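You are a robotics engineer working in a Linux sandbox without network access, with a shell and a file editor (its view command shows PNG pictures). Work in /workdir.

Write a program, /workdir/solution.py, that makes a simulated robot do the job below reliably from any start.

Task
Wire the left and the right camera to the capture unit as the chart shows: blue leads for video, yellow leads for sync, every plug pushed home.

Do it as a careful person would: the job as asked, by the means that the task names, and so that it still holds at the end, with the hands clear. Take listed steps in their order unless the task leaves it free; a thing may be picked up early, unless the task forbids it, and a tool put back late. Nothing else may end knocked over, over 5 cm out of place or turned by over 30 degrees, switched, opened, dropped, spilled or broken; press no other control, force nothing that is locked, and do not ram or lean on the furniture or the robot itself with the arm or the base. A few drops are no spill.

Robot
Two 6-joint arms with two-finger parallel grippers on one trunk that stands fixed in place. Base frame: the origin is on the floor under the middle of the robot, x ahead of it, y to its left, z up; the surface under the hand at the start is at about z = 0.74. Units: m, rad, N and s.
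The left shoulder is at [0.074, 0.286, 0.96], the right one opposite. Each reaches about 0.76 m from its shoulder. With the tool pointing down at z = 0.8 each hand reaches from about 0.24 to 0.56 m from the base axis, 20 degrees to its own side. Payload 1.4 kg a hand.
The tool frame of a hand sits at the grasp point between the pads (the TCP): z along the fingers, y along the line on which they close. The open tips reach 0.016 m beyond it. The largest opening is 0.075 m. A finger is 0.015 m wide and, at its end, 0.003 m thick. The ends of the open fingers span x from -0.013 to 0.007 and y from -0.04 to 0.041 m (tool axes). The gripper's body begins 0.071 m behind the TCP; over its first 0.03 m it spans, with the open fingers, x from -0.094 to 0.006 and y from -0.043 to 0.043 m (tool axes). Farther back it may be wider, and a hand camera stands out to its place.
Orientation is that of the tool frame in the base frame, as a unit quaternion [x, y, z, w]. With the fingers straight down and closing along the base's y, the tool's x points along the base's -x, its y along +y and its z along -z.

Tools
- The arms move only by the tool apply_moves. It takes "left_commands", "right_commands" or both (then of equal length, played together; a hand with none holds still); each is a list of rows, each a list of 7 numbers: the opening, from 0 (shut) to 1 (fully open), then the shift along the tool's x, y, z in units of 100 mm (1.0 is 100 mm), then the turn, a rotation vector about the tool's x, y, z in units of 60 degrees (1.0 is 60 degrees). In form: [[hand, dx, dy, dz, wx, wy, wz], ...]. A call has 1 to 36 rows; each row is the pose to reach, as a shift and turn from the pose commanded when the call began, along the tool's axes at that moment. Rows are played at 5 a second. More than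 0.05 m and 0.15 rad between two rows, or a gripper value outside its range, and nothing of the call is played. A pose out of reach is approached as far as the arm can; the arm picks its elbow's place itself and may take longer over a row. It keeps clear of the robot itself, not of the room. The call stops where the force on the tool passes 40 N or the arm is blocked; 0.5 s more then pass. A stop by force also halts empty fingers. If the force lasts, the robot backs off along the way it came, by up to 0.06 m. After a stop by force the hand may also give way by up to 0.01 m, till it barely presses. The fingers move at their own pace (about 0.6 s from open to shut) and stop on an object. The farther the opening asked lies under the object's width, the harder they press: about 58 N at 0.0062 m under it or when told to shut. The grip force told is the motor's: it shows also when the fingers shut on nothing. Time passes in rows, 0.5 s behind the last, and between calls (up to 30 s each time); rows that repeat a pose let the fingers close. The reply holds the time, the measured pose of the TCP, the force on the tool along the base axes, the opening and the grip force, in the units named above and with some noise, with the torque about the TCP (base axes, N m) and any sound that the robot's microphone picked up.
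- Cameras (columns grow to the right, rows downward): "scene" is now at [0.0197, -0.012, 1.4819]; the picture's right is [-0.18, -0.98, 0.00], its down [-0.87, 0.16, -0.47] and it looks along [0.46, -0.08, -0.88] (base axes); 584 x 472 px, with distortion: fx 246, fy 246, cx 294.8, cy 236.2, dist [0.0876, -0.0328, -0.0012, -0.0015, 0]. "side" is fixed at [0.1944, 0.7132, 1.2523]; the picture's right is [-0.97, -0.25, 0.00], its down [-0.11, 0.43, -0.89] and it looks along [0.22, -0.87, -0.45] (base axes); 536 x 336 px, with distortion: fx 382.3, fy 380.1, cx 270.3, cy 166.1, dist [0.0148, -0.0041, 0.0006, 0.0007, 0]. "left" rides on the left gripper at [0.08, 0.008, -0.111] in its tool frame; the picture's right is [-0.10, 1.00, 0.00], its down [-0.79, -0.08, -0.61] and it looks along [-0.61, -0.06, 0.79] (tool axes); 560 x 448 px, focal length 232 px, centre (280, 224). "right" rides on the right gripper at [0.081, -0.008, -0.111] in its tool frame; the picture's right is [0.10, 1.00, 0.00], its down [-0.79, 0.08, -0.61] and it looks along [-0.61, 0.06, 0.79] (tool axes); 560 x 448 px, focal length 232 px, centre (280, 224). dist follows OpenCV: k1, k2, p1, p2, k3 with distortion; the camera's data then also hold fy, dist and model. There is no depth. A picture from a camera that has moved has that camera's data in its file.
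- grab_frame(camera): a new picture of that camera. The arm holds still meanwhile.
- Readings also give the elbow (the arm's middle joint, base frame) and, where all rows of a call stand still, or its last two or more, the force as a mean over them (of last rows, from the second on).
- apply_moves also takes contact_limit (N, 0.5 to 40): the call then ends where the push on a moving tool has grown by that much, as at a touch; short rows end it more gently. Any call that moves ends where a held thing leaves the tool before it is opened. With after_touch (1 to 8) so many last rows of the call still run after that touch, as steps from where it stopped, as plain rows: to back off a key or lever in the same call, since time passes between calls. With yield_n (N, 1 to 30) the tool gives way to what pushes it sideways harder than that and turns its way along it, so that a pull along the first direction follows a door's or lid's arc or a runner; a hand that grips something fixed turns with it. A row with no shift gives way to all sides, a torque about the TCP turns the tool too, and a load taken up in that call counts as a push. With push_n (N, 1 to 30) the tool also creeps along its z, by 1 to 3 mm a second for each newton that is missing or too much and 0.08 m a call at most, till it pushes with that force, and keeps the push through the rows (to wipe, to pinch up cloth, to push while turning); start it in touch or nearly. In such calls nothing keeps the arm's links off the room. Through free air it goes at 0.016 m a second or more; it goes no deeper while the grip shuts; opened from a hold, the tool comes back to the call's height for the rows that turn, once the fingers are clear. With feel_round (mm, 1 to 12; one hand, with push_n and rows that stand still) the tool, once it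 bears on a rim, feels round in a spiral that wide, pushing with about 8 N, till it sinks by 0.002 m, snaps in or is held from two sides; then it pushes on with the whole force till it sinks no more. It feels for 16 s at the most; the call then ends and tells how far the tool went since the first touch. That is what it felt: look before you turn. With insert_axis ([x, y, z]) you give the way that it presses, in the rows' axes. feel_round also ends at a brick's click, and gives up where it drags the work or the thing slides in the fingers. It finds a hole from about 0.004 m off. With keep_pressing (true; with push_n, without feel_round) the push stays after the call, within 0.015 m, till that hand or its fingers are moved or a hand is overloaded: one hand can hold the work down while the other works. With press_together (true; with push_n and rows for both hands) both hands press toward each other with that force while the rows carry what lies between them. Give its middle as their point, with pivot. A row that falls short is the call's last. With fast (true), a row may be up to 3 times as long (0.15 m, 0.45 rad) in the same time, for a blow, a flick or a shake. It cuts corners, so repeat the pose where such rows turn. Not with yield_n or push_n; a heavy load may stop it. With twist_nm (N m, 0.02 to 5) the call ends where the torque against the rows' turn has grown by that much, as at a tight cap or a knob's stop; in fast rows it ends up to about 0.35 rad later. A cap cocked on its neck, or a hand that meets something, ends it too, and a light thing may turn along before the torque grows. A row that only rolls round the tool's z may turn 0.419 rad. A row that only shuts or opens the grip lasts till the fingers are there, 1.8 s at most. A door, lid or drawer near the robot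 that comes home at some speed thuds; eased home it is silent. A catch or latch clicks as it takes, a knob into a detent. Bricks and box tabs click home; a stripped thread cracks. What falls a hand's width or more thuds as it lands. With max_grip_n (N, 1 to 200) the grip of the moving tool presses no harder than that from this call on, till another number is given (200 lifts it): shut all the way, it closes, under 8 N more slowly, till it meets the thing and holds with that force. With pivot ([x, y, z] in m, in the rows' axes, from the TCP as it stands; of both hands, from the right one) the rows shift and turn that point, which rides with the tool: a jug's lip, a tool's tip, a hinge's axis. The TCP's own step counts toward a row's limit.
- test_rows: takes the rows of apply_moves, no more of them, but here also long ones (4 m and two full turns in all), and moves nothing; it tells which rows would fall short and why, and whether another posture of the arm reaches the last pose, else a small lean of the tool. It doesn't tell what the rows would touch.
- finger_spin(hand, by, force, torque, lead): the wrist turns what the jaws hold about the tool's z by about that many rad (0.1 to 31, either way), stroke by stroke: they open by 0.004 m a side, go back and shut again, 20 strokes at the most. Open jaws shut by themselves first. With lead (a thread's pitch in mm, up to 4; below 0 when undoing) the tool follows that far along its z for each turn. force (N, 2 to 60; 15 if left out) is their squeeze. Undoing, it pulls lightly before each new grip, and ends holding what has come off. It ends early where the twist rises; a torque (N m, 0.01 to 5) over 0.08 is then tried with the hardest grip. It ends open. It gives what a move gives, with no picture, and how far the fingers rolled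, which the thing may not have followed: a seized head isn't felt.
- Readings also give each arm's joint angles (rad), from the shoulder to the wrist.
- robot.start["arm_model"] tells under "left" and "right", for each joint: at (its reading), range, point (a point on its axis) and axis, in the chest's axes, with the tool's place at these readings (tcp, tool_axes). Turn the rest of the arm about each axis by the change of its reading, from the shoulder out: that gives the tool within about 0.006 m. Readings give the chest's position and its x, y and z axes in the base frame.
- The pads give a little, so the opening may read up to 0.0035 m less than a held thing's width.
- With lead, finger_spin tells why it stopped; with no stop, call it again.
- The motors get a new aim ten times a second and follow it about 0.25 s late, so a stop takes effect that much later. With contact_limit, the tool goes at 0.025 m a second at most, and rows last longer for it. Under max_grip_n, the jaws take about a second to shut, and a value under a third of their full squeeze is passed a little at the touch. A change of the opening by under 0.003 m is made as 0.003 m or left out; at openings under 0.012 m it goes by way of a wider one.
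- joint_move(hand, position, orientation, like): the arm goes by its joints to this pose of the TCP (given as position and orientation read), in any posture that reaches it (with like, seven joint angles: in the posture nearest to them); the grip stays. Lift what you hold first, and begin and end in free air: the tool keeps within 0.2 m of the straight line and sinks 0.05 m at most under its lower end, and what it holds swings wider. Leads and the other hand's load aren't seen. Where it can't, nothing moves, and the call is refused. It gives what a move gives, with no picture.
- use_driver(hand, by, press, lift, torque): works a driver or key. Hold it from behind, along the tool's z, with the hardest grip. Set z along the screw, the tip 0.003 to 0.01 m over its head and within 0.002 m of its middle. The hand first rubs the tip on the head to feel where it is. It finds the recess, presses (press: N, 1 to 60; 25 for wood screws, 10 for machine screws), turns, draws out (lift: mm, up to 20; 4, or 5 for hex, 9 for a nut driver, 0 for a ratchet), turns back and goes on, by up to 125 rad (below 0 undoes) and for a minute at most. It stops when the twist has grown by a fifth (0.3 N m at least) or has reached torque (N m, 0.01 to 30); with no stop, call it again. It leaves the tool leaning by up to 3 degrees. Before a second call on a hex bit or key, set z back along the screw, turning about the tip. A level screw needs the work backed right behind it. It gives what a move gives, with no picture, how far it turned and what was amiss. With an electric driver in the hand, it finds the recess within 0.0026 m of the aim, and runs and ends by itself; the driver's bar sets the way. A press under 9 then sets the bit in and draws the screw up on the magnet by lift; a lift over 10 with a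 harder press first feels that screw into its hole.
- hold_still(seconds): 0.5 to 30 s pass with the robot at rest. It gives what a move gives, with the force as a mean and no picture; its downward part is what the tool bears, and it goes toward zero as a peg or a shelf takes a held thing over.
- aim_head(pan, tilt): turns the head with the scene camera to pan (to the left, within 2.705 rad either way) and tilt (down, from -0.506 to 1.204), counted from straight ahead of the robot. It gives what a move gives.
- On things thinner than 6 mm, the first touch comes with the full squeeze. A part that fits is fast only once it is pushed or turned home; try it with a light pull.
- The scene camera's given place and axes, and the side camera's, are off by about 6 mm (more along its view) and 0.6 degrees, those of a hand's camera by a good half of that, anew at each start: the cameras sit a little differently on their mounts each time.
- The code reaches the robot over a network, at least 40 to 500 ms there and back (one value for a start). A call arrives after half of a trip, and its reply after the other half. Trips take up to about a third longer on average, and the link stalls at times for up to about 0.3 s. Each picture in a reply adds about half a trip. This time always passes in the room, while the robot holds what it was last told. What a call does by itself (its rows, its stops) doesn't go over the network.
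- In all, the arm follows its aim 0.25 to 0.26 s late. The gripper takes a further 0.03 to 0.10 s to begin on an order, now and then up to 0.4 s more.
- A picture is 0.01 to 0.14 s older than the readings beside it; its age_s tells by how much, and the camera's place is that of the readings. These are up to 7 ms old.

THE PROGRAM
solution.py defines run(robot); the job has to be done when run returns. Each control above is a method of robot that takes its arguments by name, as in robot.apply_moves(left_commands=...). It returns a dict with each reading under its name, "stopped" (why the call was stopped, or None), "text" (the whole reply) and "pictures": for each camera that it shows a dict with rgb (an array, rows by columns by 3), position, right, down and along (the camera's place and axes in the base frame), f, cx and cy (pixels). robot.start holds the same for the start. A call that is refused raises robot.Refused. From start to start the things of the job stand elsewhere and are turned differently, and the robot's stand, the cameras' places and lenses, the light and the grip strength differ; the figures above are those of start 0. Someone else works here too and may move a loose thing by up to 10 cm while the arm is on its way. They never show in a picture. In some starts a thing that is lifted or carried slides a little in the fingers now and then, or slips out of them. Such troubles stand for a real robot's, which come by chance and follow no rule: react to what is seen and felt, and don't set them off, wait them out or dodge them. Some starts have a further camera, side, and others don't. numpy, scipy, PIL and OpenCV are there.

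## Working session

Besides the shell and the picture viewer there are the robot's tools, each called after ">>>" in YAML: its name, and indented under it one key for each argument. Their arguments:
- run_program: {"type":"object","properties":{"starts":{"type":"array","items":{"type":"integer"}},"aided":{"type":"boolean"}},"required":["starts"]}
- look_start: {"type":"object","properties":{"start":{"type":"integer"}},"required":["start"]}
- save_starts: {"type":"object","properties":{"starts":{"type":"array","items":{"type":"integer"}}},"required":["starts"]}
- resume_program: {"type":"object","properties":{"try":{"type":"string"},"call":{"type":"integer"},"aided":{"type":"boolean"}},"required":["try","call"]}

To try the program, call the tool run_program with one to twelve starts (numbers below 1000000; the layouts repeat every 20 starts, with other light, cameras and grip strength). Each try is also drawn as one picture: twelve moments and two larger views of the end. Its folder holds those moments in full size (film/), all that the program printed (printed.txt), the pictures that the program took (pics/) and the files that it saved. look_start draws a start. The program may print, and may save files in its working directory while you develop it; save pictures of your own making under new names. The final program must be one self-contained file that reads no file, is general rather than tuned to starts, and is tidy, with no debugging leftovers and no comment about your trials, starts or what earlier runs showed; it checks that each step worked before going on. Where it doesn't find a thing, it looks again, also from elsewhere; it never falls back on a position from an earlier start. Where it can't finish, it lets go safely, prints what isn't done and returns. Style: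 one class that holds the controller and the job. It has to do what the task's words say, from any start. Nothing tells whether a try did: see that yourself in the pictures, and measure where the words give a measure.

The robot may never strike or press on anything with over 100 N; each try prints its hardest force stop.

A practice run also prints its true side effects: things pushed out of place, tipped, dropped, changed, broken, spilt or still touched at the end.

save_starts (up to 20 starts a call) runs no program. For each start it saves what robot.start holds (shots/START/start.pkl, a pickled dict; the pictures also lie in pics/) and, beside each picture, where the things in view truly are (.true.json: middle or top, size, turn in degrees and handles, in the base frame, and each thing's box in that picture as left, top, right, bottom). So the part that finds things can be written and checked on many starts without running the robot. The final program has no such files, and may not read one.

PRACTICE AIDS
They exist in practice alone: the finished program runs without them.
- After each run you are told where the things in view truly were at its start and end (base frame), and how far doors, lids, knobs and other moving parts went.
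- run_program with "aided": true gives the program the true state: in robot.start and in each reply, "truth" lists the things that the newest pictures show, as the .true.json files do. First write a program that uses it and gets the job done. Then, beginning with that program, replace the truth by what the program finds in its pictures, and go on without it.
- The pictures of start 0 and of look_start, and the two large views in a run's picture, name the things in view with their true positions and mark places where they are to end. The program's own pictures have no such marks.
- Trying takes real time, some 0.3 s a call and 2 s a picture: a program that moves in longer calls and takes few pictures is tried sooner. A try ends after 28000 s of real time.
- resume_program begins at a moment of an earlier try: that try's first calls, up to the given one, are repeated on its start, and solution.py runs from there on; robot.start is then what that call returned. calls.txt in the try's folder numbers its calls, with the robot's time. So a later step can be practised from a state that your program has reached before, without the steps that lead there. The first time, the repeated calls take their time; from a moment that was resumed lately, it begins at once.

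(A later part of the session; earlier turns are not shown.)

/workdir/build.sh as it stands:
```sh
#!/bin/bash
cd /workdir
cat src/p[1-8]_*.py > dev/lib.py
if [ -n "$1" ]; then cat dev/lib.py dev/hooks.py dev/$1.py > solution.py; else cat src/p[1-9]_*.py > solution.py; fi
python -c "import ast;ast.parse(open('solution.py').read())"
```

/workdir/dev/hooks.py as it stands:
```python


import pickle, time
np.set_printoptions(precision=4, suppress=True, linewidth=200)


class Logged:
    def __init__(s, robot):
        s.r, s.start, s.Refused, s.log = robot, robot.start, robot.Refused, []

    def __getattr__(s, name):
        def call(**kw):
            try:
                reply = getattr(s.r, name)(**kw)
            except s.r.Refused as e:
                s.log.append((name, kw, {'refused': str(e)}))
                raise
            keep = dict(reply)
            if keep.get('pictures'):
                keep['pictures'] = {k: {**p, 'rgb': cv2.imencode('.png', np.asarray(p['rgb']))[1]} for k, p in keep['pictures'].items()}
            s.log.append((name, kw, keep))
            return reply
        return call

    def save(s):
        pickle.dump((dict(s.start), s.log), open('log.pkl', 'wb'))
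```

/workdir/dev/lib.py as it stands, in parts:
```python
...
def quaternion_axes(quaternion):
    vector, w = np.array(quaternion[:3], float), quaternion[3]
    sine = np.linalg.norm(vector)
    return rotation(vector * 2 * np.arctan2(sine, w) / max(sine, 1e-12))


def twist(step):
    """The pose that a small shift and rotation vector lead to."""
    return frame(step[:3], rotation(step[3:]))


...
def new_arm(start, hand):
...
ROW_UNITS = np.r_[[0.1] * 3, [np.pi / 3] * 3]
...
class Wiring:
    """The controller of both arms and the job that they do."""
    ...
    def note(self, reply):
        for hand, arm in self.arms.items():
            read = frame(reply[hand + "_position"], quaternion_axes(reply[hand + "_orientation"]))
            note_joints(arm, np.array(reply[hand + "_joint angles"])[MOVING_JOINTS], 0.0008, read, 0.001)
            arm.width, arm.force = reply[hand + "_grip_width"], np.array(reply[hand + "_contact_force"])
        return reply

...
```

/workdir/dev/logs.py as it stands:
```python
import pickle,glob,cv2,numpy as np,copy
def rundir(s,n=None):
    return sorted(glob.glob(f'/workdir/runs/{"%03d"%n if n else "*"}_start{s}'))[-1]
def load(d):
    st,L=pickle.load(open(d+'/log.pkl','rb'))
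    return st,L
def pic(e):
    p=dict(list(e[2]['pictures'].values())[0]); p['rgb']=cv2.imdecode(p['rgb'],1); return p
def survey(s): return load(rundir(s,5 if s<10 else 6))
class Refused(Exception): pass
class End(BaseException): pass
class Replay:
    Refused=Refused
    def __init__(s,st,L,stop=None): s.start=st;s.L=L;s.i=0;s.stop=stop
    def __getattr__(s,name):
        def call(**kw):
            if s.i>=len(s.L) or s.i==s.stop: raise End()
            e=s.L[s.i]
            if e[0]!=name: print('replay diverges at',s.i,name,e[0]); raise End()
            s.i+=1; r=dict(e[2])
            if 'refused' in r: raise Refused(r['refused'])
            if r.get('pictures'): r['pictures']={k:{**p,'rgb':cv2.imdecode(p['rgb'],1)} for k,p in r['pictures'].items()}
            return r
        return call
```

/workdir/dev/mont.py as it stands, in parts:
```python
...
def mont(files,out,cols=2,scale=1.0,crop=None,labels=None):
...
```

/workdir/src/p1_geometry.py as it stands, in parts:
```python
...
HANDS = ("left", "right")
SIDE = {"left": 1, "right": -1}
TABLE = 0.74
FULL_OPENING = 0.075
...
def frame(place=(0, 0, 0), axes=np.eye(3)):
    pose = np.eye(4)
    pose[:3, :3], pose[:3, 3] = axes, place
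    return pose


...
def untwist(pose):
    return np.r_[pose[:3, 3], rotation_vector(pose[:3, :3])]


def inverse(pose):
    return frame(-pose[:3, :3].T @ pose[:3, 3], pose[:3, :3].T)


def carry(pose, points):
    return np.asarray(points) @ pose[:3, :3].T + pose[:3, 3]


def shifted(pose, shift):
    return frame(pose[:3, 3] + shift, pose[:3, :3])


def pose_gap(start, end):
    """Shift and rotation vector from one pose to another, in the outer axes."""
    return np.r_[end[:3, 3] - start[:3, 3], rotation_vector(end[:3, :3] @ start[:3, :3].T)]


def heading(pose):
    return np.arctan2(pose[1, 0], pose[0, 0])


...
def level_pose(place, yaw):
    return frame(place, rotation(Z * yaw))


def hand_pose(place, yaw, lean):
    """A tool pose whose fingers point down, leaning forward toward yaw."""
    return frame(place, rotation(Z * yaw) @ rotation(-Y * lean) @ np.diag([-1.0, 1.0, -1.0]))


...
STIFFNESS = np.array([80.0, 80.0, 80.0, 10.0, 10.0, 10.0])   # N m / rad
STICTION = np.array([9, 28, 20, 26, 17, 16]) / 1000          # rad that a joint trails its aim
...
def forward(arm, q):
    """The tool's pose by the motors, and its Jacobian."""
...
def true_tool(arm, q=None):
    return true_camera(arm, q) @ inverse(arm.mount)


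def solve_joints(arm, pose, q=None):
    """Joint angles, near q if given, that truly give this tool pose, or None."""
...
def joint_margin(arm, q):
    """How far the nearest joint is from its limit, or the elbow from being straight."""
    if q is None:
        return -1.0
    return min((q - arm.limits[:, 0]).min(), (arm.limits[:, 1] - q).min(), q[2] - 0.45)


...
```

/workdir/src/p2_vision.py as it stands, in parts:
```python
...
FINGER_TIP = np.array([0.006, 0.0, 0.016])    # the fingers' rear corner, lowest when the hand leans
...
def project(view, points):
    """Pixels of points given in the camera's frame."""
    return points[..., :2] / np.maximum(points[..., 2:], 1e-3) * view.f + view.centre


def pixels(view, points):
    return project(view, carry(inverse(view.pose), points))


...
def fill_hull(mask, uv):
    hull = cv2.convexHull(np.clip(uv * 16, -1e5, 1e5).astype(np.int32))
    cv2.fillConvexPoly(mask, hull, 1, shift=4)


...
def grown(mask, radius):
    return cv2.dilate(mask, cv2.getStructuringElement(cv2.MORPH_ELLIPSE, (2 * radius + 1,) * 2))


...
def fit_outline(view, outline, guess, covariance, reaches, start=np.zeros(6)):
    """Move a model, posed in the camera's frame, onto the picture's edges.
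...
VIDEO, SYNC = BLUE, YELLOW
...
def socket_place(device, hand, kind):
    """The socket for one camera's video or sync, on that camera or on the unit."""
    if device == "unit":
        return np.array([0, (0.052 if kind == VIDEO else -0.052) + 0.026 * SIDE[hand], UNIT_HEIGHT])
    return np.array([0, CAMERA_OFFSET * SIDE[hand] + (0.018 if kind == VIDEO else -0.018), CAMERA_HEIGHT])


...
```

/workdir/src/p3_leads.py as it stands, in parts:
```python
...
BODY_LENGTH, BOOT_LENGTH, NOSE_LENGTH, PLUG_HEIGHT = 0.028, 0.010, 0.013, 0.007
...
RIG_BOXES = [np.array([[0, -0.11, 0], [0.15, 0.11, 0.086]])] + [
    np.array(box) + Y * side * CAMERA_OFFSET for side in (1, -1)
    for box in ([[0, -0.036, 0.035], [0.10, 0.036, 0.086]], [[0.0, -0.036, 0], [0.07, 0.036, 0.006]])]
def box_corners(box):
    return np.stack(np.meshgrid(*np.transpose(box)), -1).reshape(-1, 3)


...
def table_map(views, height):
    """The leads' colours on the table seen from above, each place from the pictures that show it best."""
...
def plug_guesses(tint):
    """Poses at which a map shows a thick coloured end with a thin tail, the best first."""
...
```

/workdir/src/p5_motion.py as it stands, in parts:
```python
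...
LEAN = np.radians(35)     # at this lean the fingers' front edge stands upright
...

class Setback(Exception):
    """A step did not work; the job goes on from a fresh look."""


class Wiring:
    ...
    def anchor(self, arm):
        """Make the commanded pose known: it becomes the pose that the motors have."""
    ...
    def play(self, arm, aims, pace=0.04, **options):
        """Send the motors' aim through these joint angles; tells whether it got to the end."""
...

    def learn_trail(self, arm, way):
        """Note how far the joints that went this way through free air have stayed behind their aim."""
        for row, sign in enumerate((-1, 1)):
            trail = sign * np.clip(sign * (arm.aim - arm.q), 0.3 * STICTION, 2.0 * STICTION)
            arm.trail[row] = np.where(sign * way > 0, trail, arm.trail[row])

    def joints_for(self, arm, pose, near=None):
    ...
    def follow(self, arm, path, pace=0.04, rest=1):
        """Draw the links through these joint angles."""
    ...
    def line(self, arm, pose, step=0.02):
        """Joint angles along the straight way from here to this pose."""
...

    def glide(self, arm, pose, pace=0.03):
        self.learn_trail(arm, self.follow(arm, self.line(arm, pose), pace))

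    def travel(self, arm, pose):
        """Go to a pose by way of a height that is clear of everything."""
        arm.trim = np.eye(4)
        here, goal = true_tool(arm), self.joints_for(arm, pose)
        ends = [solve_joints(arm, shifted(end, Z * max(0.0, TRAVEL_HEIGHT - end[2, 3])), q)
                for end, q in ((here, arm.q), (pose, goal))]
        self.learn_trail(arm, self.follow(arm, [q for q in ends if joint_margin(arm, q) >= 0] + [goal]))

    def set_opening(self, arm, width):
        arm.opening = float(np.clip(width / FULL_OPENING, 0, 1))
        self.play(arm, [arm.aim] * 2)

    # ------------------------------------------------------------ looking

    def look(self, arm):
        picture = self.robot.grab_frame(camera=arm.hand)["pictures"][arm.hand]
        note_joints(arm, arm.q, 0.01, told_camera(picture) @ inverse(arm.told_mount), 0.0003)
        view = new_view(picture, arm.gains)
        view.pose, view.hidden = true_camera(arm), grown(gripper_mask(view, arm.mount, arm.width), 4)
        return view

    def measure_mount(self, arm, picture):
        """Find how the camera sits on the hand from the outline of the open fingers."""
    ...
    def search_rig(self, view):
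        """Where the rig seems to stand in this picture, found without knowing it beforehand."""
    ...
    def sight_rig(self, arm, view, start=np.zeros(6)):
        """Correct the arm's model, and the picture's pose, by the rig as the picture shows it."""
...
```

```bash
cd /workdir; cat >> src/p3_leads.py <<'E'


def ring(x, radius, count=16):
    angles = np.arange(count) * 2 * np.pi / count
    return np.c_[np.full(count, x), radius * np.cos(angles), radius * np.sin(angles)]


def rounded_box(box, radius):
    core = box_corners(np.array(box) + [[radius], [-radius]])
    out = np.array([way for way in np.ndindex(2, 2, 2) if any(way)]) * 1.0
    out *= radius / np.linalg.norm(out, axis=1)[:, None]
    return np.vstack([corner + out * np.sign(corner - core.mean(0)) for corner in core])


PLUG_BODY = {VIDEO: rounded_box([[-BODY_LENGTH, -0.008, -0.007], [0, 0.008, 0.007]], 0.001),
             SYNC: np.vstack([ring(0, 0.007, 32), ring(-BODY_LENGTH, 0.007, 32)])}
PLUG_TAIL = np.vstack([ring(-BODY_LENGTH, 0.0048), ring(-BODY_LENGTH - BOOT_LENGTH, 0.004), ring(-0.06, 0.005)])


def plug_outline(view, kind):
    """The outline, for fit_outline, of a plug's body where the tail does not join it."""
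    body = PLUG_BODY[kind]

    def outline(pose):
        uv = project(view, carry(pose, body))
        hull = cv2.convexHull(uv.astype(np.float32), returnPoints=False).ravel()
        hull = np.r_[hull, hull[0]]
        sides = np.diff(uv[hull], axis=0)
        lengths = np.r_[0, np.cumsum(np.linalg.norm(sides, axis=1))]
        along = np.linspace(0, lengths[-1], int(np.clip(lengths[-1] / 1.5, 24, 90)), endpoint=False)
        points = np.column_stack([np.interp(along, lengths, body[hull, k]) for k in range(3)])
        normals = sides[np.searchsorted(lengths, along, "right") - 1][:, ::-1] * [-1, 1]
        normals /= np.linalg.norm(normals, axis=1)[:, None]
        tail = cv2.convexHull(project(view, carry(pose, PLUG_TAIL)).astype(np.float32))
        free = np.array([cv2.pointPolygonTest(tail, spot, True) < -1.0
                         for spot in project(view, carry(pose, points)).tolist()])
        return points[free], normals[free], np.full(free.sum(), kind)
    return outline


def fit_plug(view, kind, guess, shifts, degrees, reaches):
    """The plug's outline fitted to the picture; the fit's pose is in the base frame."""
    covariance = np.diag(np.r_[shifts, np.radians(degrees)] ** 2)
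    fit = fit_outline(view, plug_outline(view, kind), inverse(view.pose) @ guess, covariance, reaches)
    fit.pose = view.pose @ fit.pose
    return fit
E
python - <<'E'
s=open('/workdir/src/p5_motion.py').read()
s=s.replace('''    def learn_trail(self, arm, way):
        """Note how far the joints that went this way through free air have stayed behind their aim."""
        for row, sign in enumerate((-1, 1)):
            trail = sign * np.clip(sign * (arm.aim - arm.q), 0.3 * STICTION, 2.0 * STICTION)
            arm.trail[row] = np.where(sign * way > 0, trail, arm.trail[row])
''','''    def learn_trail(self, arm, way, before):
        """Note how far the joints that were drawn slowly this way stayed behind their aim."""
        stuck = np.sign(way) * (arm.q - before) < 0.0005
        for row, sign in enumerate((-1, 1)):
            trail = sign * np.clip(sign * (arm.aim - arm.q) + 0.002 * stuck, 0.1 * STICTION, STICTION + 0.015)
            arm.trail[row] = np.where(sign * way > 0, trail, arm.trail[row])
''')
s=s.replace('''    def glide(self, arm, pose, pace=0.03):
        self.learn_trail(arm, self.follow(arm, self.line(arm, pose), pace))
''','''    def glide(self, arm, pose, pace=0.03):
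        self.follow(arm, self.line(arm, pose), pace)

    def settle(self, arm, pose, tolerance, tries=5, point=np.zeros(3)):
        """Creep to a near pose, till this point of the tool is within the tolerance of its place."""
        for attempt in range(tries + 1):
            gap = pose_gap(true_tool(arm) @ frame(point), pose @ frame(point))
            self.trace('settle', attempt, gap)
            there = np.linalg.norm(gap[:3]) < tolerance and np.linalg.norm(gap[3:]) < 25 * tolerance
            if there or attempt == tries:
                return there
            before = arm.q
            self.learn_trail(arm, self.follow(arm, self.line(arm, pose), 0.012, 2), before)

    def trace(self, *a):
        pass
''')
s=s.replace("        self.learn_trail(arm, self.follow(arm, [q for q in ends if joint_margin(arm, q) >= 0] + [goal]))","        self.follow(arm, [q for q in ends if joint_margin(arm, q) >= 0] + [goal])")
s+='''
    def view_from(self, arm, place, lean, yaw=0.0):
        self.travel(arm, hand_pose(np.multiply(place, [1, SIDE[arm.hand], 1]), np.radians(yaw) * SIDE[arm.hand],
                                   np.radians(lean)))
        return self.look(arm)

    def find_rig(self, arm):
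        """Find the rig with this arm's camera and calibrate the arm on it."""
        for place, lean in (((0.42, 0.20, 0.98), 15), ((0.40, 0.16, 0.94), 30), ((0.36, 0.26, 1.02), 20)):
            view = self.view_from(arm, place, lean)
            seen = self.search_rig(view)
            if seen is not None:
                if self.rig is None:
                    self.rig = level_pose([*seen[:2, 3], TABLE], heading(seen))
                if self.sight_rig(arm, view, untwist(inverse(view.pose) @ seen @ inverse(self.rig) @ view.pose)):
                    return
        raise Setback(f"the {arm.hand} camera does not find the capture unit")

    def hide_rig(self, view):
        for box in RIG_BOXES:
            mask = np.zeros_like(view.hidden)
            fill_hull(mask, pixels(view, carry(self.rig, box_corners(box))))
            view.hidden |= grown(mask, 2)
        return view

    def survey(self):
        views = []
        for arm in self.arms.values():
            for place, lean in (((0.42, 0.20, 0.98), 15), ((0.30, 0.24, 0.99), 0)):
                view = self.view_from(arm, place, lean)
                self.sight_rig(arm, view)
                views.append(self.hide_rig(view))
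        return table_map(views, 0.005)
'''
s=s.replace('''class Setback''','''GRIP_BEHIND = 0.021       # from the front of a plug's body back to the fingers' rear corner


def grasp_pose(plug):
    """The hand on a plug that lies on the table, its fingertips on the table too."""
    corner = [*carry(plug, -X * GRIP_BEHIND)[:2], TABLE]
    return hand_pose(corner, heading(plug), LEAN) @ frame(-FINGER_TIP)


class Setback''')
open('/workdir/src/p5_motion.py','w').write(s)
E
cat > dev/x_pick.py <<'E'


class Dev(Wiring):
    def trace(self, *a):
        print(len(self.robot.log), *[(x * 1000).round(1) if isinstance(x, np.ndarray) else x for x in a], file=self.out)


def run(robot):
    robot = Logged(robot)
    w = Dev(robot); w.out = open('trace.txt', 'w')
    try:
        for a in w.arms.values():
            w.measure_mount(a, robot.start['pictures'][a.hand]); w.anchor(a)
        order = sorted(HANDS, key=lambda h: SIDE[h] * w.arms[h].tool[1, 3])
        for h in order:
            w.view_from(w.arms[h], (.3, .3, .99), 0)
        for h in order:
            a = w.arms[h]; w.find_rig(a)
            w.sight_rig(a, w.view_from(a, (.42, .2, .86), 35, -15))
            w.sight_rig(a, w.view_from(a, (.36, .25, .88), 25, 45))
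            w.view_from(a, (.3, .3, .99), 0)
        M = w.survey()
        for h, kind in (('left', VIDEO), ('right', SYNC)):
            a = w.arms[h]
            G = [g for g, s in plug_guesses(M.colours[kind])[:4] if SIDE[h] * g[1, 0] > 0]
            G = [g for g in G if joint_margin(a, solve_joints(a, grasp_pose(g))) > 0.05 and g[0, 3] < w.rig[0, 3] - 0.06]
            plug = max(G, key=lambda g: g[0, 3])
            a.opening = 0.034 / FULL_OPENING
            w.travel(a, shifted(grasp_pose(plug), Z * 0.05))
            for up in (0.015, 0.004):
                v = w.look(a)
                f = fit_plug(v, kind, plug, [.005, .005, .0015], [2, 2, 6], [10, 6, 4, 3, 2])
                w.trace('fit', f.hits, f.share, f.step); plug = f.pose
                w.settle(a, shifted(grasp_pose(plug), Z * up), 0.0007, 4)
            w.look(a)
            w.glide(a, shifted(grasp_pose(plug), Z * -0.003), 0.01)
            w.trace('down', pose_gap(grasp_pose(plug), true_tool(a)), a.force / 1000)
            w.look(a)
            w.set_opening(a, 0); w.set_opening(a, 0)
            w.trace('shut', a.width, pose_gap(grasp_pose(plug), true_tool(a)))
            w.look(a)
            held = inverse(grasp_pose(np.eye(4) + frame(Z * (TABLE + PLUG_HEIGHT)) - np.eye(4))) @ frame(Z * (TABLE + PLUG_HEIGHT))
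            w.glide(a, shifted(true_tool(a), Z * 0.03)); w.look(a)
            sock = w.rig @ frame(socket_place('camera' if h == 'left' else 'unit', h, kind))
            w.travel(a, sock @ frame(-X * 0.05) @ inverse(held))
            for d in (0.05, 0.025, 0.018):
                w.settle(a, sock @ frame(-X * d) @ inverse(held), 0.0004, 5, held[:3, 3])
                v = w.look(a); p0 = v.pose
                ok = w.sight_rig(a, v); w.trace('rig', ok, w.fit.hits, w.fit.share, pose_gap(p0 @ inverse(a.mount), v.pose @ inverse(a.mount)))
            w.settle(a, sock @ frame(-X * 0.016) @ inverse(held), 0.0004, 5, held[:3, 3])
            w.look(a)
            for d in (0.009, 0.004, 0):
                P = sock @ frame(-X * d) @ inverse(held)
                w.glide(a, P, 0.004); w.trace('in', d, pose_gap(P, true_tool(a)), a.force / 1000, robot.log[-1][2]['text'].split('\n')[-1][:100])
            w.look(a)
            q = solve_joints(a, P, a.q); base = a.aim.copy()
            for F in (5, 10, 15, 20, 25):
                J = forward(a, q)[1]
                aim = base + J[:3].T @ (w.rig[:3, 0] * F) / STIFFNESS
                w.play(a, [aim, aim], 0.01)
                w.trace('push', F, pose_gap(P, true_tool(a)), a.force / 1000, [l for l in robot.log[-1][2]['text'].split('\n') if 'sound' in l or 'click' in l])
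            w.look(a)
            w.play(a, [a.q, a.q], 0.015)
            w.trace('relax', pose_gap(P, true_tool(a)), a.force / 1000)
            w.set_opening(a, 0.028); w.look(a)
            w.glide(a, shifted(true_tool(a), Z * 0.04 - X * 0.01)); w.look(a)
            a.opening = 1.0
            w.view_from(a, (.3, .3, .99), 0)
        w.survey()
    finally:
        robot.save(); w.out.close()
E
./build.sh x_pick
```

```text
(no output)
```

>>> run_program:
  starts: [8,12]
  aided: true

```text
start 8: the program crashed; ended at 127 s after 89 calls; force stops 0; side effects: none; picture: runs/007_start8/film.png
truly, at the start (base frame, m): video lead middle [0.29, 0.163, 0.743]; video plug middle [0.304, 0.411, 0.747], turned -3.0 degrees; video plug middle [0.276, -0.085, 0.747], turned 177.0 degrees; sync lead middle [0.333, 0.014, 0.743]; sync plug middle [0.351, 0.274, 0.747], turned -4.0 degrees; sync plug middle [0.313, -0.247, 0.747], turned 176.0 degrees; video lead middle [0.386, -0.068, 0.743]; video plug middle [0.376, 0.18, 0.747], turned 2.0 degrees; video plug middle [0.394, -0.317, 0.747], turned -178.0 degrees; sync lead middle [0.488, 0.053, 0.743]; sync plug middle [0.492, 0.314, 0.747], turned -1.0 degrees; sync plug middle [0.483, -0.207, 0.747], turned 179.0 degrees
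truly, at the end (base frame, m): video lead middle [0.348, 0.167, 0.757]; video plug middle [0.523, 0.298, 0.8], turned -90.0 degrees; video plug middle [0.279, -0.057, 0.747], turned -178.0 degrees; sync lead middle [0.333, 0.014, 0.743]; sync plug middle [0.351, 0.274, 0.747], turned -4.0 degrees; sync plug middle [0.313, -0.247, 0.747], turned 176.0 degrees; video lead middle [0.386, -0.068, 0.743]; video plug middle [0.376, 0.18, 0.747], turned 2.0 degrees; video plug middle [0.394, -0.317, 0.747], turned -178.0 degrees; sync lead middle [0.488, 0.053, 0.743]; sync plug middle [0.492, 0.314, 0.747], turned -1.0 degrees; sync plug middle [0.483, -0.207, 0.747], turned 179.0 degrees
Traceback (most recent call last):
  File "solution.py", line 863, in run
    plug = max(G, key=lambda g: g[0, 3])
ValueError: max() iterable argument is empty

start 12: the program crashed; ended at 45 s after 30 calls; force stops 0; side effects: none; picture: runs/007_start12/film.png
truly, at the start (base frame, m): video lead middle [0.242, -0.055, 0.743]; video plug middle [0.246, 0.193, 0.747], turned -1.0 degrees; video plug middle [0.239, -0.304, 0.747], turned 179.0 degrees; sync lead middle [0.341, 0.084, 0.743]; sync plug middle [0.328, 0.345, 0.747], turned 4.0 degrees; sync plug middle [0.336, -0.176, 0.747], turned 177.0 degrees; video lead middle [0.464, 0.067, 0.743]; video plug middle [0.488, 0.314, 0.747], turned -6.0 degrees; video plug middle [0.439, -0.18, 0.747], turned 174.0 degrees; sync lead middle [0.395, -0.053, 0.743]; sync plug middle [0.429, 0.206, 0.747], turned -8.0 degrees; sync plug middle [0.359, -0.311, 0.747], turned 173.0 degrees
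truly, at the end (base frame, m): video lead middle [0.242, -0.055, 0.743]; video plug middle [0.246, 0.193, 0.747], turned -1.0 degrees; video plug middle [0.239, -0.304, 0.747], turned 179.0 degrees; sync lead middle [0.341, 0.084, 0.743]; sync plug middle [0.328, 0.345, 0.747], turned 4.0 degrees; sync plug middle [0.336, -0.176, 0.747], turned 177.0 degrees; video lead middle [0.464, 0.067, 0.743]; video plug middle [0.488, 0.314, 0.747], turned -6.0 degrees; video plug middle [0.439, -0.18, 0.747], turned 174.0 degrees; sync lead middle [0.395, -0.053, 0.743]; sync plug middle [0.429, 0.206, 0.747], turned -8.0 degrees; sync plug middle [0.359, -0.311, 0.747], turned 173.0 degrees
Traceback (most recent call last):
  File "solution.py", line 863, in run
    plug = max(G, key=lambda g: g[0, 3])
ValueError: max() iterable argument is empty
```

```bash
cd /workdir; cat runs/007_start8/trace.txt; python - <<'E'
import sys; sys.path.insert(0,'dev')
from logs import *; from mont import mont
st,L=load('runs/007_start8')
I=[i for i,e in enumerate(L) if e[0]=='grab_frame' and i>30]
mont([pic(L[i])['rgb'][::-1,::-1,::-1][150:420,130:430] for i in I[:15]],'view/a.png',cols=5,scale=1.25,labels=[str(i) for i in I])
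E
```

```text
33 fit 62 0.9117647058823529 [  0.9  -2.1  -5.1 -22.3  52.5 -29.9]
33 settle 0 [  8.3   2.  -29.8   5.  -19.  -27.4]
34 settle 1 [  6.2  -0.7   3.7   2.7 -22.3   1.7]
35 settle 2 [-5.8  1.1 -3.3 -2.4 26.1 -0.5]
36 settle 3 [  3.1   1.4   1.5   5.1 -13.2  -4.6]
37 settle 4 [ 0.5 -0.2  1.  -3.7 -4.7  1.6]
38 fit 56 0.875 [ 1.5  0.  -0.4  1.4 -8.1  0.7]
38 settle 0 [ 2.5  1.7 -9.6 -3.  -8.1  2.5]
39 settle 1 [-0.6  1.3 -0.3 -1.4 -4.2  2.5]
40 settle 2 [ 0.8 -0.9  0.9  0.5  1.  -3.6]
41 settle 3 [-2.2 -1.2 -1.8 -3.3  9.9  1.1]
42 settle 4 [-0.2 -0.6 -0.8 -3.2 -2.8  0.6]
44 down [-2.3  0.8 -3.  -1.7 -0.1 -0.6] [ 1.3 -1.   1.6]
47 shut 0.0152 [-1.6  0.7 -3.2 -2.6 -2.8 -1.2]
51 settle 0 [  2.3  -4.1  -0.   -7.   -5.9 -22.3]
52 settle 1 [-1.3 -1.4 -1.7 -3.1  7.7 -4. ]
53 settle 2 [-2.4  0.4 -2.9  1.3  7.   6.8]
54 settle 3 [-0.8  0.2  0.4 -2.1 -1.3  5.6]
55 settle 4 [ 2.7  1.1  3.3 -1.8 -8.5 -0.4]
56 settle 5 [ 1.5 -2.6  0.7 -0.3 -1.7 -1.4]
57 rig True 147 0.98 [-0.4 -1.5  0.2 -3.1  2.2 -0.2]
57 settle 0 [27.  -0.3 -0.   2.1 -3.2 -1. ]
58 settle 1 [-1.4  1.4 -3.2  3.2  4.   1.6]
59 settle 2 [ 0.2 -0.3  0.  -0.7 -0.7  1.7]
60 rig True 121 0.9603174603174603 [ 0.4 -0.   0.4  0.3 -0.9  1.1]
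60 settle 0 [ 7.6 -0.2  0.1 -2.2 -2.3  0.2]
61 settle 1 [ 1.1 -0.5  1.6 -1.8 -1.4 -0.4]
62 settle 2 [-0.   0.3  0.2  4.1 -1.3 -2.5]
63 rig True 109 0.9478260869565217 [-0.3  0.  -0.4 -0.6  1.7 -0.1]
63 settle 0 [ 2.7  0.4  0.6  4.7 -3.5 -2.4]
64 settle 1 [ 1.  -0.4  0.5  0.8 -3.3 -2.9]
65 settle 2 [-0.1 -0.6 -0.  -2.4  1.3  1.5]
66 settle 3 [-1.5  0.5 -1.5 -5.   2.7  3.4]
67 settle 4 [-0.9  0.2 -0.9 -2.   1.4  3.2]
68 settle 5 [ 1.   0.2  1.1 -0.6 -1.2  2.7]
70 in 0.009 [-2.   0.1 -0.3 -2.5 -2.3  2.9] [-4.8 -0.4  0. ] chest axes: [[1.0, 0.0, 0.0], [0.0, 1.0, 0.0], [0.0, 0.0, 1.0]]
71 in 0.004 [-6.3 -0.1  0.2 -3.2 17.9  3. ] [-7.8 -0.4  2.9] chest axes: [[1.0, 0.0, 0.0001], [0.0, 1.0, 0.0], [-0.0001, 0.0, 1.0]]
72 in 0 [-9.7 -0.3  0.8 -2.4 29.2  2. ] [-11.2   1.    5.8] chest axes: [[1.0, 0.0, 0.0002], [0.0, 1.0, 0.0001], [-0.0002, -0.0001, 1.0]]
74 push 5 [-3.  -0.5  2.2  3.6 13.8 -1.4] [-11.3  -0.1   3.9] []
75 push 10 [-1.  -0.5  2.5  6.3  6.3 -0.8] [-15.5   1.2   2.7] []
77 push 15 [-3.3 -0.3  1.1  7.5 15.   0. ] [-2.4  0.   2.5] []
79 push 20 [ 0.5  0.2  1.   9.7 -0.1  1.2] [-0.3 -0.4  1.2] []
81 push 25 [ 0.4  0.8  0.8 13.4 -0.2  1.7] [0.  0.3 1.3] []
83 relax [ 0.4  0.8  0.8 13.4 -0.2  1.7] [ 0.4 -0.2  0.8]
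```

View /workdir/view/a.png

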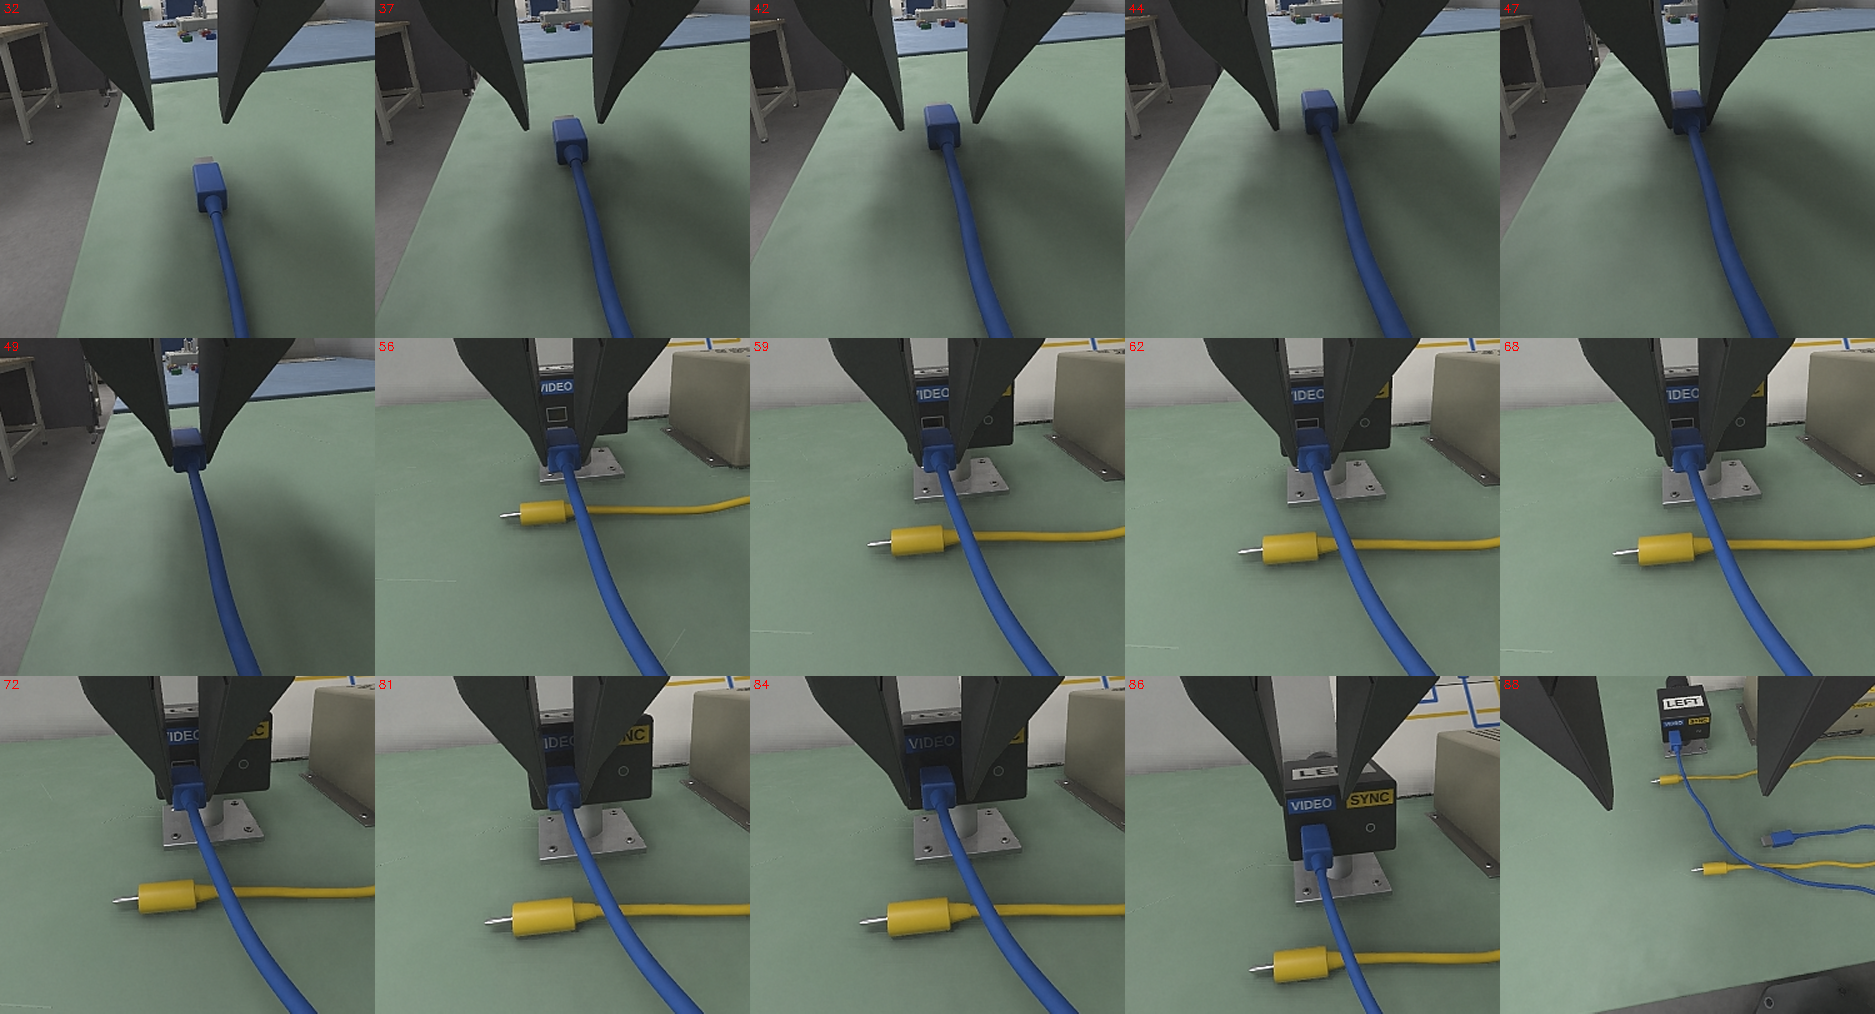

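```bash
cd /workdir; cat > dev/t5.py <<'E'
import sys; sys.path.insert(0,'/workdir/dev')
from lib import *; from logs import *
np.set_printoptions(precision=1,suppress=True,linewidth=220,sign=' ')
def nom_ik(a,T,q):
    q=q.copy()
    for _ in range(30):
        P,J=forward(a,q); e=pose_gap(P,T); d=np.linalg.solve(J,e); q+=d/max(1,abs(d).max()/.3)
    return q
st,L=load(sys.argv[1]); R=Replay(st,L); w=Wiring(R); cmd={}; lo,hi=int(sys.argv[2]),int(sys.argv[3]); last={}
f=lambda v:' '.join('%6.1f'%x for x in v*1e3)
for i,e in enumerate(L):
    if e[0]=='joint_move':
        cmd[e[1]['hand']]=frame(e[1]['position'],quaternion_axes(e[1]['orientation'])); w.note(e[2])
        if lo<=i<hi: print(i,'joint_move')
    elif e[0]=='apply_moves':
        h=[k for k in e[1] if 'commands' in k][0][:-9]; a=w.arms[h]; q0=a.q.copy()
        r=np.array(e[1][h+'_commands']); cmd[h]=cmd[h]@twist(r[-1,1:]*ROW_UNITS)
        w.note(e[2]); aim=nom_ik(a,cmd[h],a.q)
        extra=[l for l in e[2]['text'].split('\n') if not l.startswith(('left_','right_','chest','head','time')) and 'allow a turn' not in l]
        if lo<=i<hi: print(i,len(r),'daim',f(aim-last.get(h,aim)),'| dq',f(a.q-q0),'| trail',f(aim-a.q),*extra)
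        last[h]=aim
    elif e[0]=='grab_frame':
        R.i=i; a=w.arms[e[1]['camera']]; q0=a.q.copy(); w.look(a)
        if lo<=i<hi: print(i,'look',' '*43,'| dq',f(a.q-q0))
E
python dev/t5.py runs/007_start8 31 86; python - <<'E'
import sys; sys.path.insert(0,'/workdir/dev')
from logs import *
st,L=load('/workdir/runs/007_start8')
for i in (73,74,75): print({k:v for k,v in L[i][2].items() if k not in('text','truth') and not k.startswith(('left','right','chest'))})
E
```

```text
31 5 daim    0.4  218.2  193.9 -365.4   49.4   96.9 | dq  -17.5  175.8  215.2 -391.1   57.5  108.6 | trail   17.3   21.8    6.0  -16.0   19.2   26.5
32 look                                             | dq    1.0   -3.2    5.1    1.2    0.2    4.2
33 6 daim  -27.1  117.5   51.9 -191.6  -44.8  -75.3 | dq   -8.0  123.9   41.2 -183.5   -8.2  -47.0 | trail   -2.8   18.6   11.6  -25.3  -17.6   -6.0
34 6 daim   24.0  -59.0  -40.0    0.0    0.0   35.3 | dq   19.1  -23.7  -10.3   -7.3   -2.0   22.9 | trail    2.1  -16.7  -18.1  -18.0  -15.6    6.4
35 6 daim  -17.8   49.5   31.6   52.0   40.0  -25.4 | dq  -11.3   19.5    0.7   22.3    1.6   -5.3 | trail   -4.4   13.2   12.8   11.7   22.8  -13.6
36 4 daim   -1.6  -38.3    1.2  -51.3    5.8   -7.6 | dq    0.3   -0.6    0.7  -15.7   10.2   -8.6 | trail   -6.2  -24.4   13.3  -23.9   18.3  -12.7
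37 look                                             | dq    0.1   -4.4    5.6   -0.1   -0.0    1.6
38 4 daim   -9.2   76.5    9.0  -53.4  -47.1   -4.2 | dq   -0.8   45.2   -2.2  -43.5   -8.3   -1.6 | trail  -14.7   11.3   18.9  -33.7  -20.4  -16.9
39 3 daim   -6.5  -40.7    7.5   -9.9   -2.8   -4.3 | dq  -10.7   -1.2    8.8  -16.2   -3.6   -4.8 | trail  -10.5  -28.2   17.6  -27.4  -19.7  -16.4
40 4 daim   22.8   -3.8  -38.9   45.5   44.8    0.0 | dq    8.1   -9.8   -3.3   -0.2    7.5   -3.4 | trail    4.2  -22.2  -18.0   18.3   17.6  -13.0
41 4 daim    2.1   42.5    0.0    8.6   -0.0   26.7 | dq    2.2    8.5   -3.6   12.2    2.9    6.1 | trail    4.0   11.9  -14.5   14.7   14.8    7.7
42 look                                             | dq    1.9   -3.8    5.3   -0.6    0.3    3.2
43 3 daim  -20.5   28.8   40.4  -80.5  -44.0  -26.0 | dq  -14.1   26.4   13.0  -45.5  -12.7  -12.8 | trail   -4.3   18.1    7.6  -19.6  -16.9   -8.7
44 look                                             | dq    0.7   -6.4    6.7   -3.2    0.0   -0.3
45 2 daim   -0.0    0.0   -0.0    0.0   -0.0   -0.0 | dq    0.3    7.3   -6.9   -0.5   -1.6   -0.0 | trail   -5.4   17.2    7.8  -15.9  -15.4   -8.4
46 2 daim    0.0    0.0    0.0   -0.0    0.0    0.0 | dq   -0.0    0.2    0.1   -0.1   -0.0    0.0 | trail   -5.3   16.9    7.6  -15.9  -15.3   -8.4
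47 look                                             | dq    0.9   -7.0    6.6   -0.1    1.3    0.5
48 4 daim   -7.0 -163.7  -45.8  173.9    0.0   -9.0 | dq   -9.7 -117.1  -30.2  134.1   -1.7   -7.6 | trail   -3.5  -22.6  -14.6   24.0  -14.9  -10.3
49 look                                             | dq   -0.2   -7.0    6.3    2.1    1.3   -2.4
50 20 daim  195.2  219.5 -292.9 -344.7 -548.2 -1242.8 | dq  184.8  187.6 -328.2 -288.1 -571.2 -1250.2 | trail    7.1   16.4   14.5  -34.7    6.8   -0.5
51 4 daim   -0.0    0.0  -35.7   -0.0  -43.3  -27.5 | dq    1.6    1.0   -1.7  -13.0  -13.1  -11.1 | trail    5.5   15.4  -19.5  -21.6  -23.4  -16.9
52 3 daim    1.5    3.5   -1.4   42.1   -3.7    0.0 | dq    0.5    0.5   -7.6    7.9   -9.5   -5.9 | trail    6.5   18.4  -13.2   12.6  -17.7  -11.0
53 4 daim    3.0    5.0   37.1  -36.3   47.1   27.5 | dq    1.5    6.8    1.5   -0.1   10.6    2.1 | trail    8.1   16.6   22.4  -23.7   18.8   14.4
54 4 daim   -0.0  -45.5    4.7   -4.1    1.2    6.7 | dq    3.5   -0.8   10.9   -3.5    5.4    9.0 | trail    4.5  -28.2   16.1  -24.3   14.6   12.0
55 3 daim  -25.0   -6.1  -35.6   38.3  -42.5  -34.7 | dq  -16.9   -7.7   -0.9   -0.5  -13.0  -10.4 | trail   -3.6  -26.6  -18.5   14.4  -14.9  -12.2
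56 look                                             | dq   -0.6   -2.3    0.8    0.8    0.7   -1.0
57 6 daim   21.6  121.7 -123.1   44.8   39.1   28.4 | dq   12.6   75.4 -128.9   48.5    6.5    7.5 | trail    6.1   22.0  -13.5   10.0   17.1    9.7
58 4 daim  -17.6    5.4   34.7  -40.7    2.5  -27.6 | dq   -8.9    5.1    5.1   -5.6    1.7   -8.3 | trail   -2.7   22.3   16.0  -25.1   17.9   -9.6
59 look                                             | dq   -0.0   -2.8    0.9    1.6    1.2   -0.5
60 4 daim   -0.0   21.2  -62.9   47.3  -39.1   24.1 | dq    0.0   25.1  -28.9    5.5   -5.6    4.1 | trail   -2.7   21.1  -18.9   15.1  -16.8   10.8
61 5 daim   -0.0  -51.9   -5.3    5.1   -1.9    1.1 | dq    2.0   -1.6   -6.9    7.0   -4.1    5.1 | trail   -4.8  -29.2  -17.3   13.2  -14.7    6.8
62 look                                             | dq   -0.2   -2.6    1.2    0.5    1.3   -1.0
63 4 daim   15.5   55.9   -8.1    0.0   41.4  -23.8 | dq    3.7    7.8   -8.1    2.8    8.2   -4.3 | trail    7.2   21.5  -18.6    9.9   17.3  -11.8
64 3 daim    1.1   -0.0   -1.3  -37.5   -0.0   -2.1 | dq   -0.4    0.1    0.0   -4.9   -0.5   -5.3 | trail    8.7   21.4  -19.8  -22.8   17.8   -8.6
65 3 daim    3.5    0.0   -3.3   38.4    0.0   22.0 | dq    4.5   -0.1   -6.7    5.1    3.6    1.8 | trail    7.7   21.5  -16.4   10.4   14.2   11.6
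66 3 daim  -19.4   -0.0   37.9  -36.0  -38.6    4.8 | dq   -8.2    0.4    1.7   -0.5   -9.6    1.6 | trail   -3.5   21.1   19.8  -25.0  -14.9   14.7
67 3 daim   -0.8    0.0    3.7   -2.2    0.0    3.1 | dq   -0.7   -0.0    8.7   -6.0   -1.2    0.5 | trail   -3.5   21.1   14.9  -21.3  -13.7   17.4
68 look                                             | dq    0.2   -1.9    2.2   -1.1    1.0   -0.4
69 6 daim   -0.0   21.1  -71.1   49.5   37.9    2.6 | dq   -1.2   16.7  -29.2    9.8    4.5    6.0 | trail   -2.5   27.5  -29.3   19.5   18.8   14.3
70 4 daim   17.1   14.9  -25.4   10.3   -0.0  -29.4 | dq    5.8    9.4  -28.8   39.7   -0.5   -3.3 | trail    8.9   32.9  -25.8   -9.9   19.2  -11.8
71 4 daim   -0.0   11.9  -20.4  -23.3   -0.0   -0.0 | dq    0.7    5.3  -17.4   23.4    1.8   -1.3 | trail    8.1   39.6  -28.8  -56.6   17.4  -10.6
72 look                                             | dq   -0.1   -2.2    0.7    1.1    1.2   -0.4
73 6 daim   -1.3   -9.9  -23.8 -113.3    3.9   -0.9 | dq    2.9   12.3  -17.2  -10.6    2.9   -3.0 | trail    4.0   19.6  -36.2 -160.4   17.3   -8.1
74 6 daim   -1.3   -9.9  -23.8 -113.3    3.9   -0.9 | dq    1.2    1.9   -1.2   -8.5    3.0    0.1 | trail    1.5    7.9  -58.9 -265.1   18.2   -9.1
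75 6 daim   -1.3   -9.9  -23.8 -113.3    3.9   -0.9 | dq   -0.4   -1.0    2.3    3.4    1.6   -0.2 | trail    0.5   -1.0  -85.0 -381.8   20.6   -9.7 stops so far: 1 stopped in row 6 (left hand): the arm was blocked; the commanded pose is now the measured one
76 joint_move
77 20 daim   -1.3   -9.9  -23.8 -113.3    3.9   -0.9 | dq    0.4    5.8   -1.4  -21.5    2.0   -0.1 | trail   -0.2  -17.0 -107.7 -476.3   22.3  -10.9 heard: snap stops so far: 2 stopped in row 20 (left hand): the arm was blocked; the commanded pose is now the measured one
78 joint_move
79 24 daim   -1.3   -9.9  -23.8 -113.3    3.9   -0.9 | dq    0.3   -0.3   -0.6   -5.7    3.3   -0.3 | trail   -2.0  -26.2 -131.7 -585.5   22.9  -11.5 stops so far: 3 stopped in row 24 (left hand): the arm was blocked; the commanded pose is now the measured one
80 joint_move
81 look                                             | dq    0.5   -1.5    0.6    0.2    2.1    1.0
82 2 daim    2.5   24.6  133.9  590.1  -23.0   10.8 | dq   -0.3    1.5   -0.6   -0.2   -2.1   -1.0 | trail    0.3   -1.5    0.6    0.2    2.1    1.0 stops so far: 3
83 2 daim    0.0   -0.0    0.0   -0.0    0.0    0.0 | dq    0.0   -0.0   -0.0    0.0    0.2    1.2 | trail    0.3   -1.5    0.6    0.2    2.0   -0.2 stops so far: 3
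84 look                                             | dq    0.2   -1.8    0.6    0.8    1.4   -0.2
85 4 daim  -10.3 -146.0  -20.8  131.7    0.0  -10.4 | dq   -3.3 -116.0   -0.8  106.1   -0.8   -0.8 | trail   -7.0  -29.6  -20.1   24.9    1.4   -9.6 stops so far: 3
{'stopped': None, 'time': 101.6, 'pictures': {}}
{'stopped': None, 'time': 103.5, 'pictures': {}}
{'stopped': 'stopped in row 6 (left hand): the arm was blocked; the commanded pose is now the measured one', 'time': 105.9, 'stops so far': 1, 'stopped in row 6 (left hand)': 'the arm was blocked; the commanded pose is now the measured one', 'pictures': {}}
```

```bash
cd /workdir; python - <<'E'
import sys,pickle; sys.path.insert(0,'dev')
from lib import *
st=pickle.load(open('shots/0/start.pkl','rb'))
a=new_arm(st,'left')
ys=np.arange(0.5,-0.45,-0.05)
for yaw in (90,75,-90):
  print('left arm, plug yaw',yaw); print('     ',' '.join('%5.2f'%y for y in ys))
  for x in np.arange(0.55,0.19,-0.05):
    o=[]
    for y in ys:
        q=solve_joints(a,grasp_pose(level_pose((x,y,.747),np.radians(yaw))))
        if q is None: o.append('    .'); continue
        m=np.minimum(q-a.limits[:,0],a.limits[:,1]-q); m[2]=min(m[2],q[2]-.45)
        o.append('%3d/%d'%(np.degrees(m.min()),m.argmin()+1))
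    print('%.2f '%x,' '.join(o))
print('sockets')
held=inverse(grasp_pose(frame(Z*.747)))@frame(Z*.747)
for x in (0.58,.56,.52,.48,.46):
    o=[]
    for y in ys:
        q=solve_joints(a,frame((x,y,.795))@inverse(held))
        if q is None: o.append('    .'); continue
        m=np.minimum(q-a.limits[:,0],a.limits[:,1]-q); m[2]=min(m[2],q[2]-.45)
        o.append('%3d/%d'%(np.degrees(m.min()),m.argmin()+1))
    print('%.2f '%x,' '.join(o))
E
```

```text
left arm, plug yaw 90
       0.50  0.45  0.40  0.35  0.30  0.25  0.20  0.15  0.10  0.05  0.00 -0.05 -0.10 -0.15 -0.20 -0.25 -0.30 -0.35 -0.40
0.55   35/3  37/6  30/6  23/6  16/6   9/6     .     .     .     .     .     .     .     .     .     .     .     .     .
0.50   45/6  38/6  30/6  22/6  14/6   7/6   0/6  -5/6     .     .     .     .     .     .     .     .     .     .     .
0.45   47/6  39/6  30/6  21/6  13/6   5/6  -2/6  -8/6 -13/6     .     .     .     .     .     .     .     .     .     .
0.40   50/6  41/6  31/6  20/6  11/6   2/6  -5/6 -12/6 -17/6 -22/6     .     .     .     .     .     .     .     .     .
0.35   45/3  43/6  31/6  19/6   8/6  -1/6  -9/6 -16/6 -22/6 -26/6 -30/6     .     .     .     .     .     .     .     .
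0.30   33/3  30/3  31/3  17/6   4/6  -6/6 -15/6 -22/6 -27/6 -31/6 -34/6 -37/6     .     .     .     .     .     .     .
0.25   21/3  18/3  19/3  15/6   0/6 -12/6 -21/6 -28/6 -33/6 -37/6 -39/6 -42/6     .     .     .     .     .     .     .
0.20   11/3   7/3   7/3  11/6  -8/6 -21/6 -30/6 -35/6 -40/6 -43/6 -45/6 -47/6     .     .     .     .     .     .     .
left arm, plug yaw 75
       0.50  0.45  0.40  0.35  0.30  0.25  0.20  0.15  0.10  0.05  0.00 -0.05 -0.10 -0.15 -0.20 -0.25 -0.30 -0.35 -0.40
0.55   51/3  53/3  48/6  41/6  34/6  27/6  20/6   0/3     .     .     .     .     .     .     .     .     .     .     .
0.50   58/5  56/5  49/6  40/6  32/6  24/6  17/6  11/6   5/6     .     .     .     .     .     .     .     .     .     .
0.45   59/5  56/5  49/6  40/6  31/6  22/6  14/6   7/6   1/6  -3/6     .     .     .     .     .     .     .     .     .
0.40   50/3  47/3  48/3  39/6  28/6  18/6  10/6   2/6  -3/6  -8/6 -12/6     .     .     .     .     .     .     .     .
0.35   37/3  35/3  35/3  37/3  25/6  14/6   5/6  -2/6  -8/6 -13/6 -17/6     .     .     .     .     .     .     .     .
0.30   26/3  23/3  22/3  25/3  21/6   8/6  -1/6  -9/6 -14/6 -19/6 -22/6 -25/6     .     .     .     .     .     .     .
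0.25   15/3  11/3  11/3  15/3  14/6   0/6  -9/6 -16/6 -21/6 -25/6 -28/6 -30/6     .     .     .     .     .     .     .
0.20    5/3   0/3   0/3   5/3   4/6 -10/6 -19/6 -25/6 -29/6 -32/6 -34/6 -36/6 -37/6     .     .     .     .     .     .
left arm, plug yaw -90
       0.50  0.45  0.40  0.35  0.30  0.25  0.20  0.15  0.10  0.05  0.00 -0.05 -0.10 -0.15 -0.20 -0.25 -0.30 -0.35 -0.40
0.55      .     .     .   9/6  16/6  23/6  30/6  37/6  35/3  29/3  20/3  -3/3     .     .     .     .     .     .     .
0.50      .  -5/6   0/6   7/6  14/6  22/6  30/6  38/6  45/6  52/6  47/3  37/3  21/3     .     .     .     .     .     .
0.45  -13/6  -8/6  -2/6   5/6  13/6  21/6  30/6  39/6  47/6  55/6  57/5  56/3  45/3  29/3     .     .     .     .     .
0.40  -17/6 -12/6  -5/6   2/6  11/6  20/6  31/6  41/6  50/6  56/5  59/5  61/5  61/3  48/3  29/3     .     .     .     .
0.35  -22/6 -16/6  -9/6  -1/6   8/6  19/6  31/6  43/6  45/3  49/3  56/3  62/5  65/5  62/3  46/3  23/3     .     .     .
0.30  -27/6 -22/6 -15/6  -6/6   4/6  18/6  31/3  30/3  33/3  37/3  44/3  53/3  63/3  69/5  58/3  39/3   6/3     .     .
0.25  -33/6 -28/6 -21/6 -12/6   0/6  15/6  19/3  18/3  21/3  27/3  35/3  44/3  55/3  67/3  67/3  49/3  25/3     .     .
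0.20  -40/6 -35/6 -30/6 -21/6  -8/6  11/6   7/3   7/3  11/3  18/3  26/3  37/3  48/3  61/3  72/2  57/3  35/3     .     .
sockets
0.58   57/3  64/3  69/3  72/3  73/3  72/3  69/3  64/3  57/3  47/3  32/3   8/3     .     .     .     .     .     .     .
0.56   63/3  70/3  73/3  70/3  69/3  70/3  73/3  70/3  63/3  54/3  41/3  22/3     .     .     .     .     .     .     .
0.52   72/5  66/3  61/3  58/3  57/3  58/3  61/3  66/3  72/5  66/3  54/3  39/3  15/3     .     .     .     .     .     .
0.48   63/3  56/3  51/3  48/3  47/3  48/3  51/3  56/3  63/3  67/5  65/5  51/3  32/3     .     .     .     .     .     .
0.46   58/3  51/3  46/3  43/3  42/3  43/3  46/3  51/3  58/3  67/5  64/5  56/3  39/3   9/3     .     .     .     .     .
```

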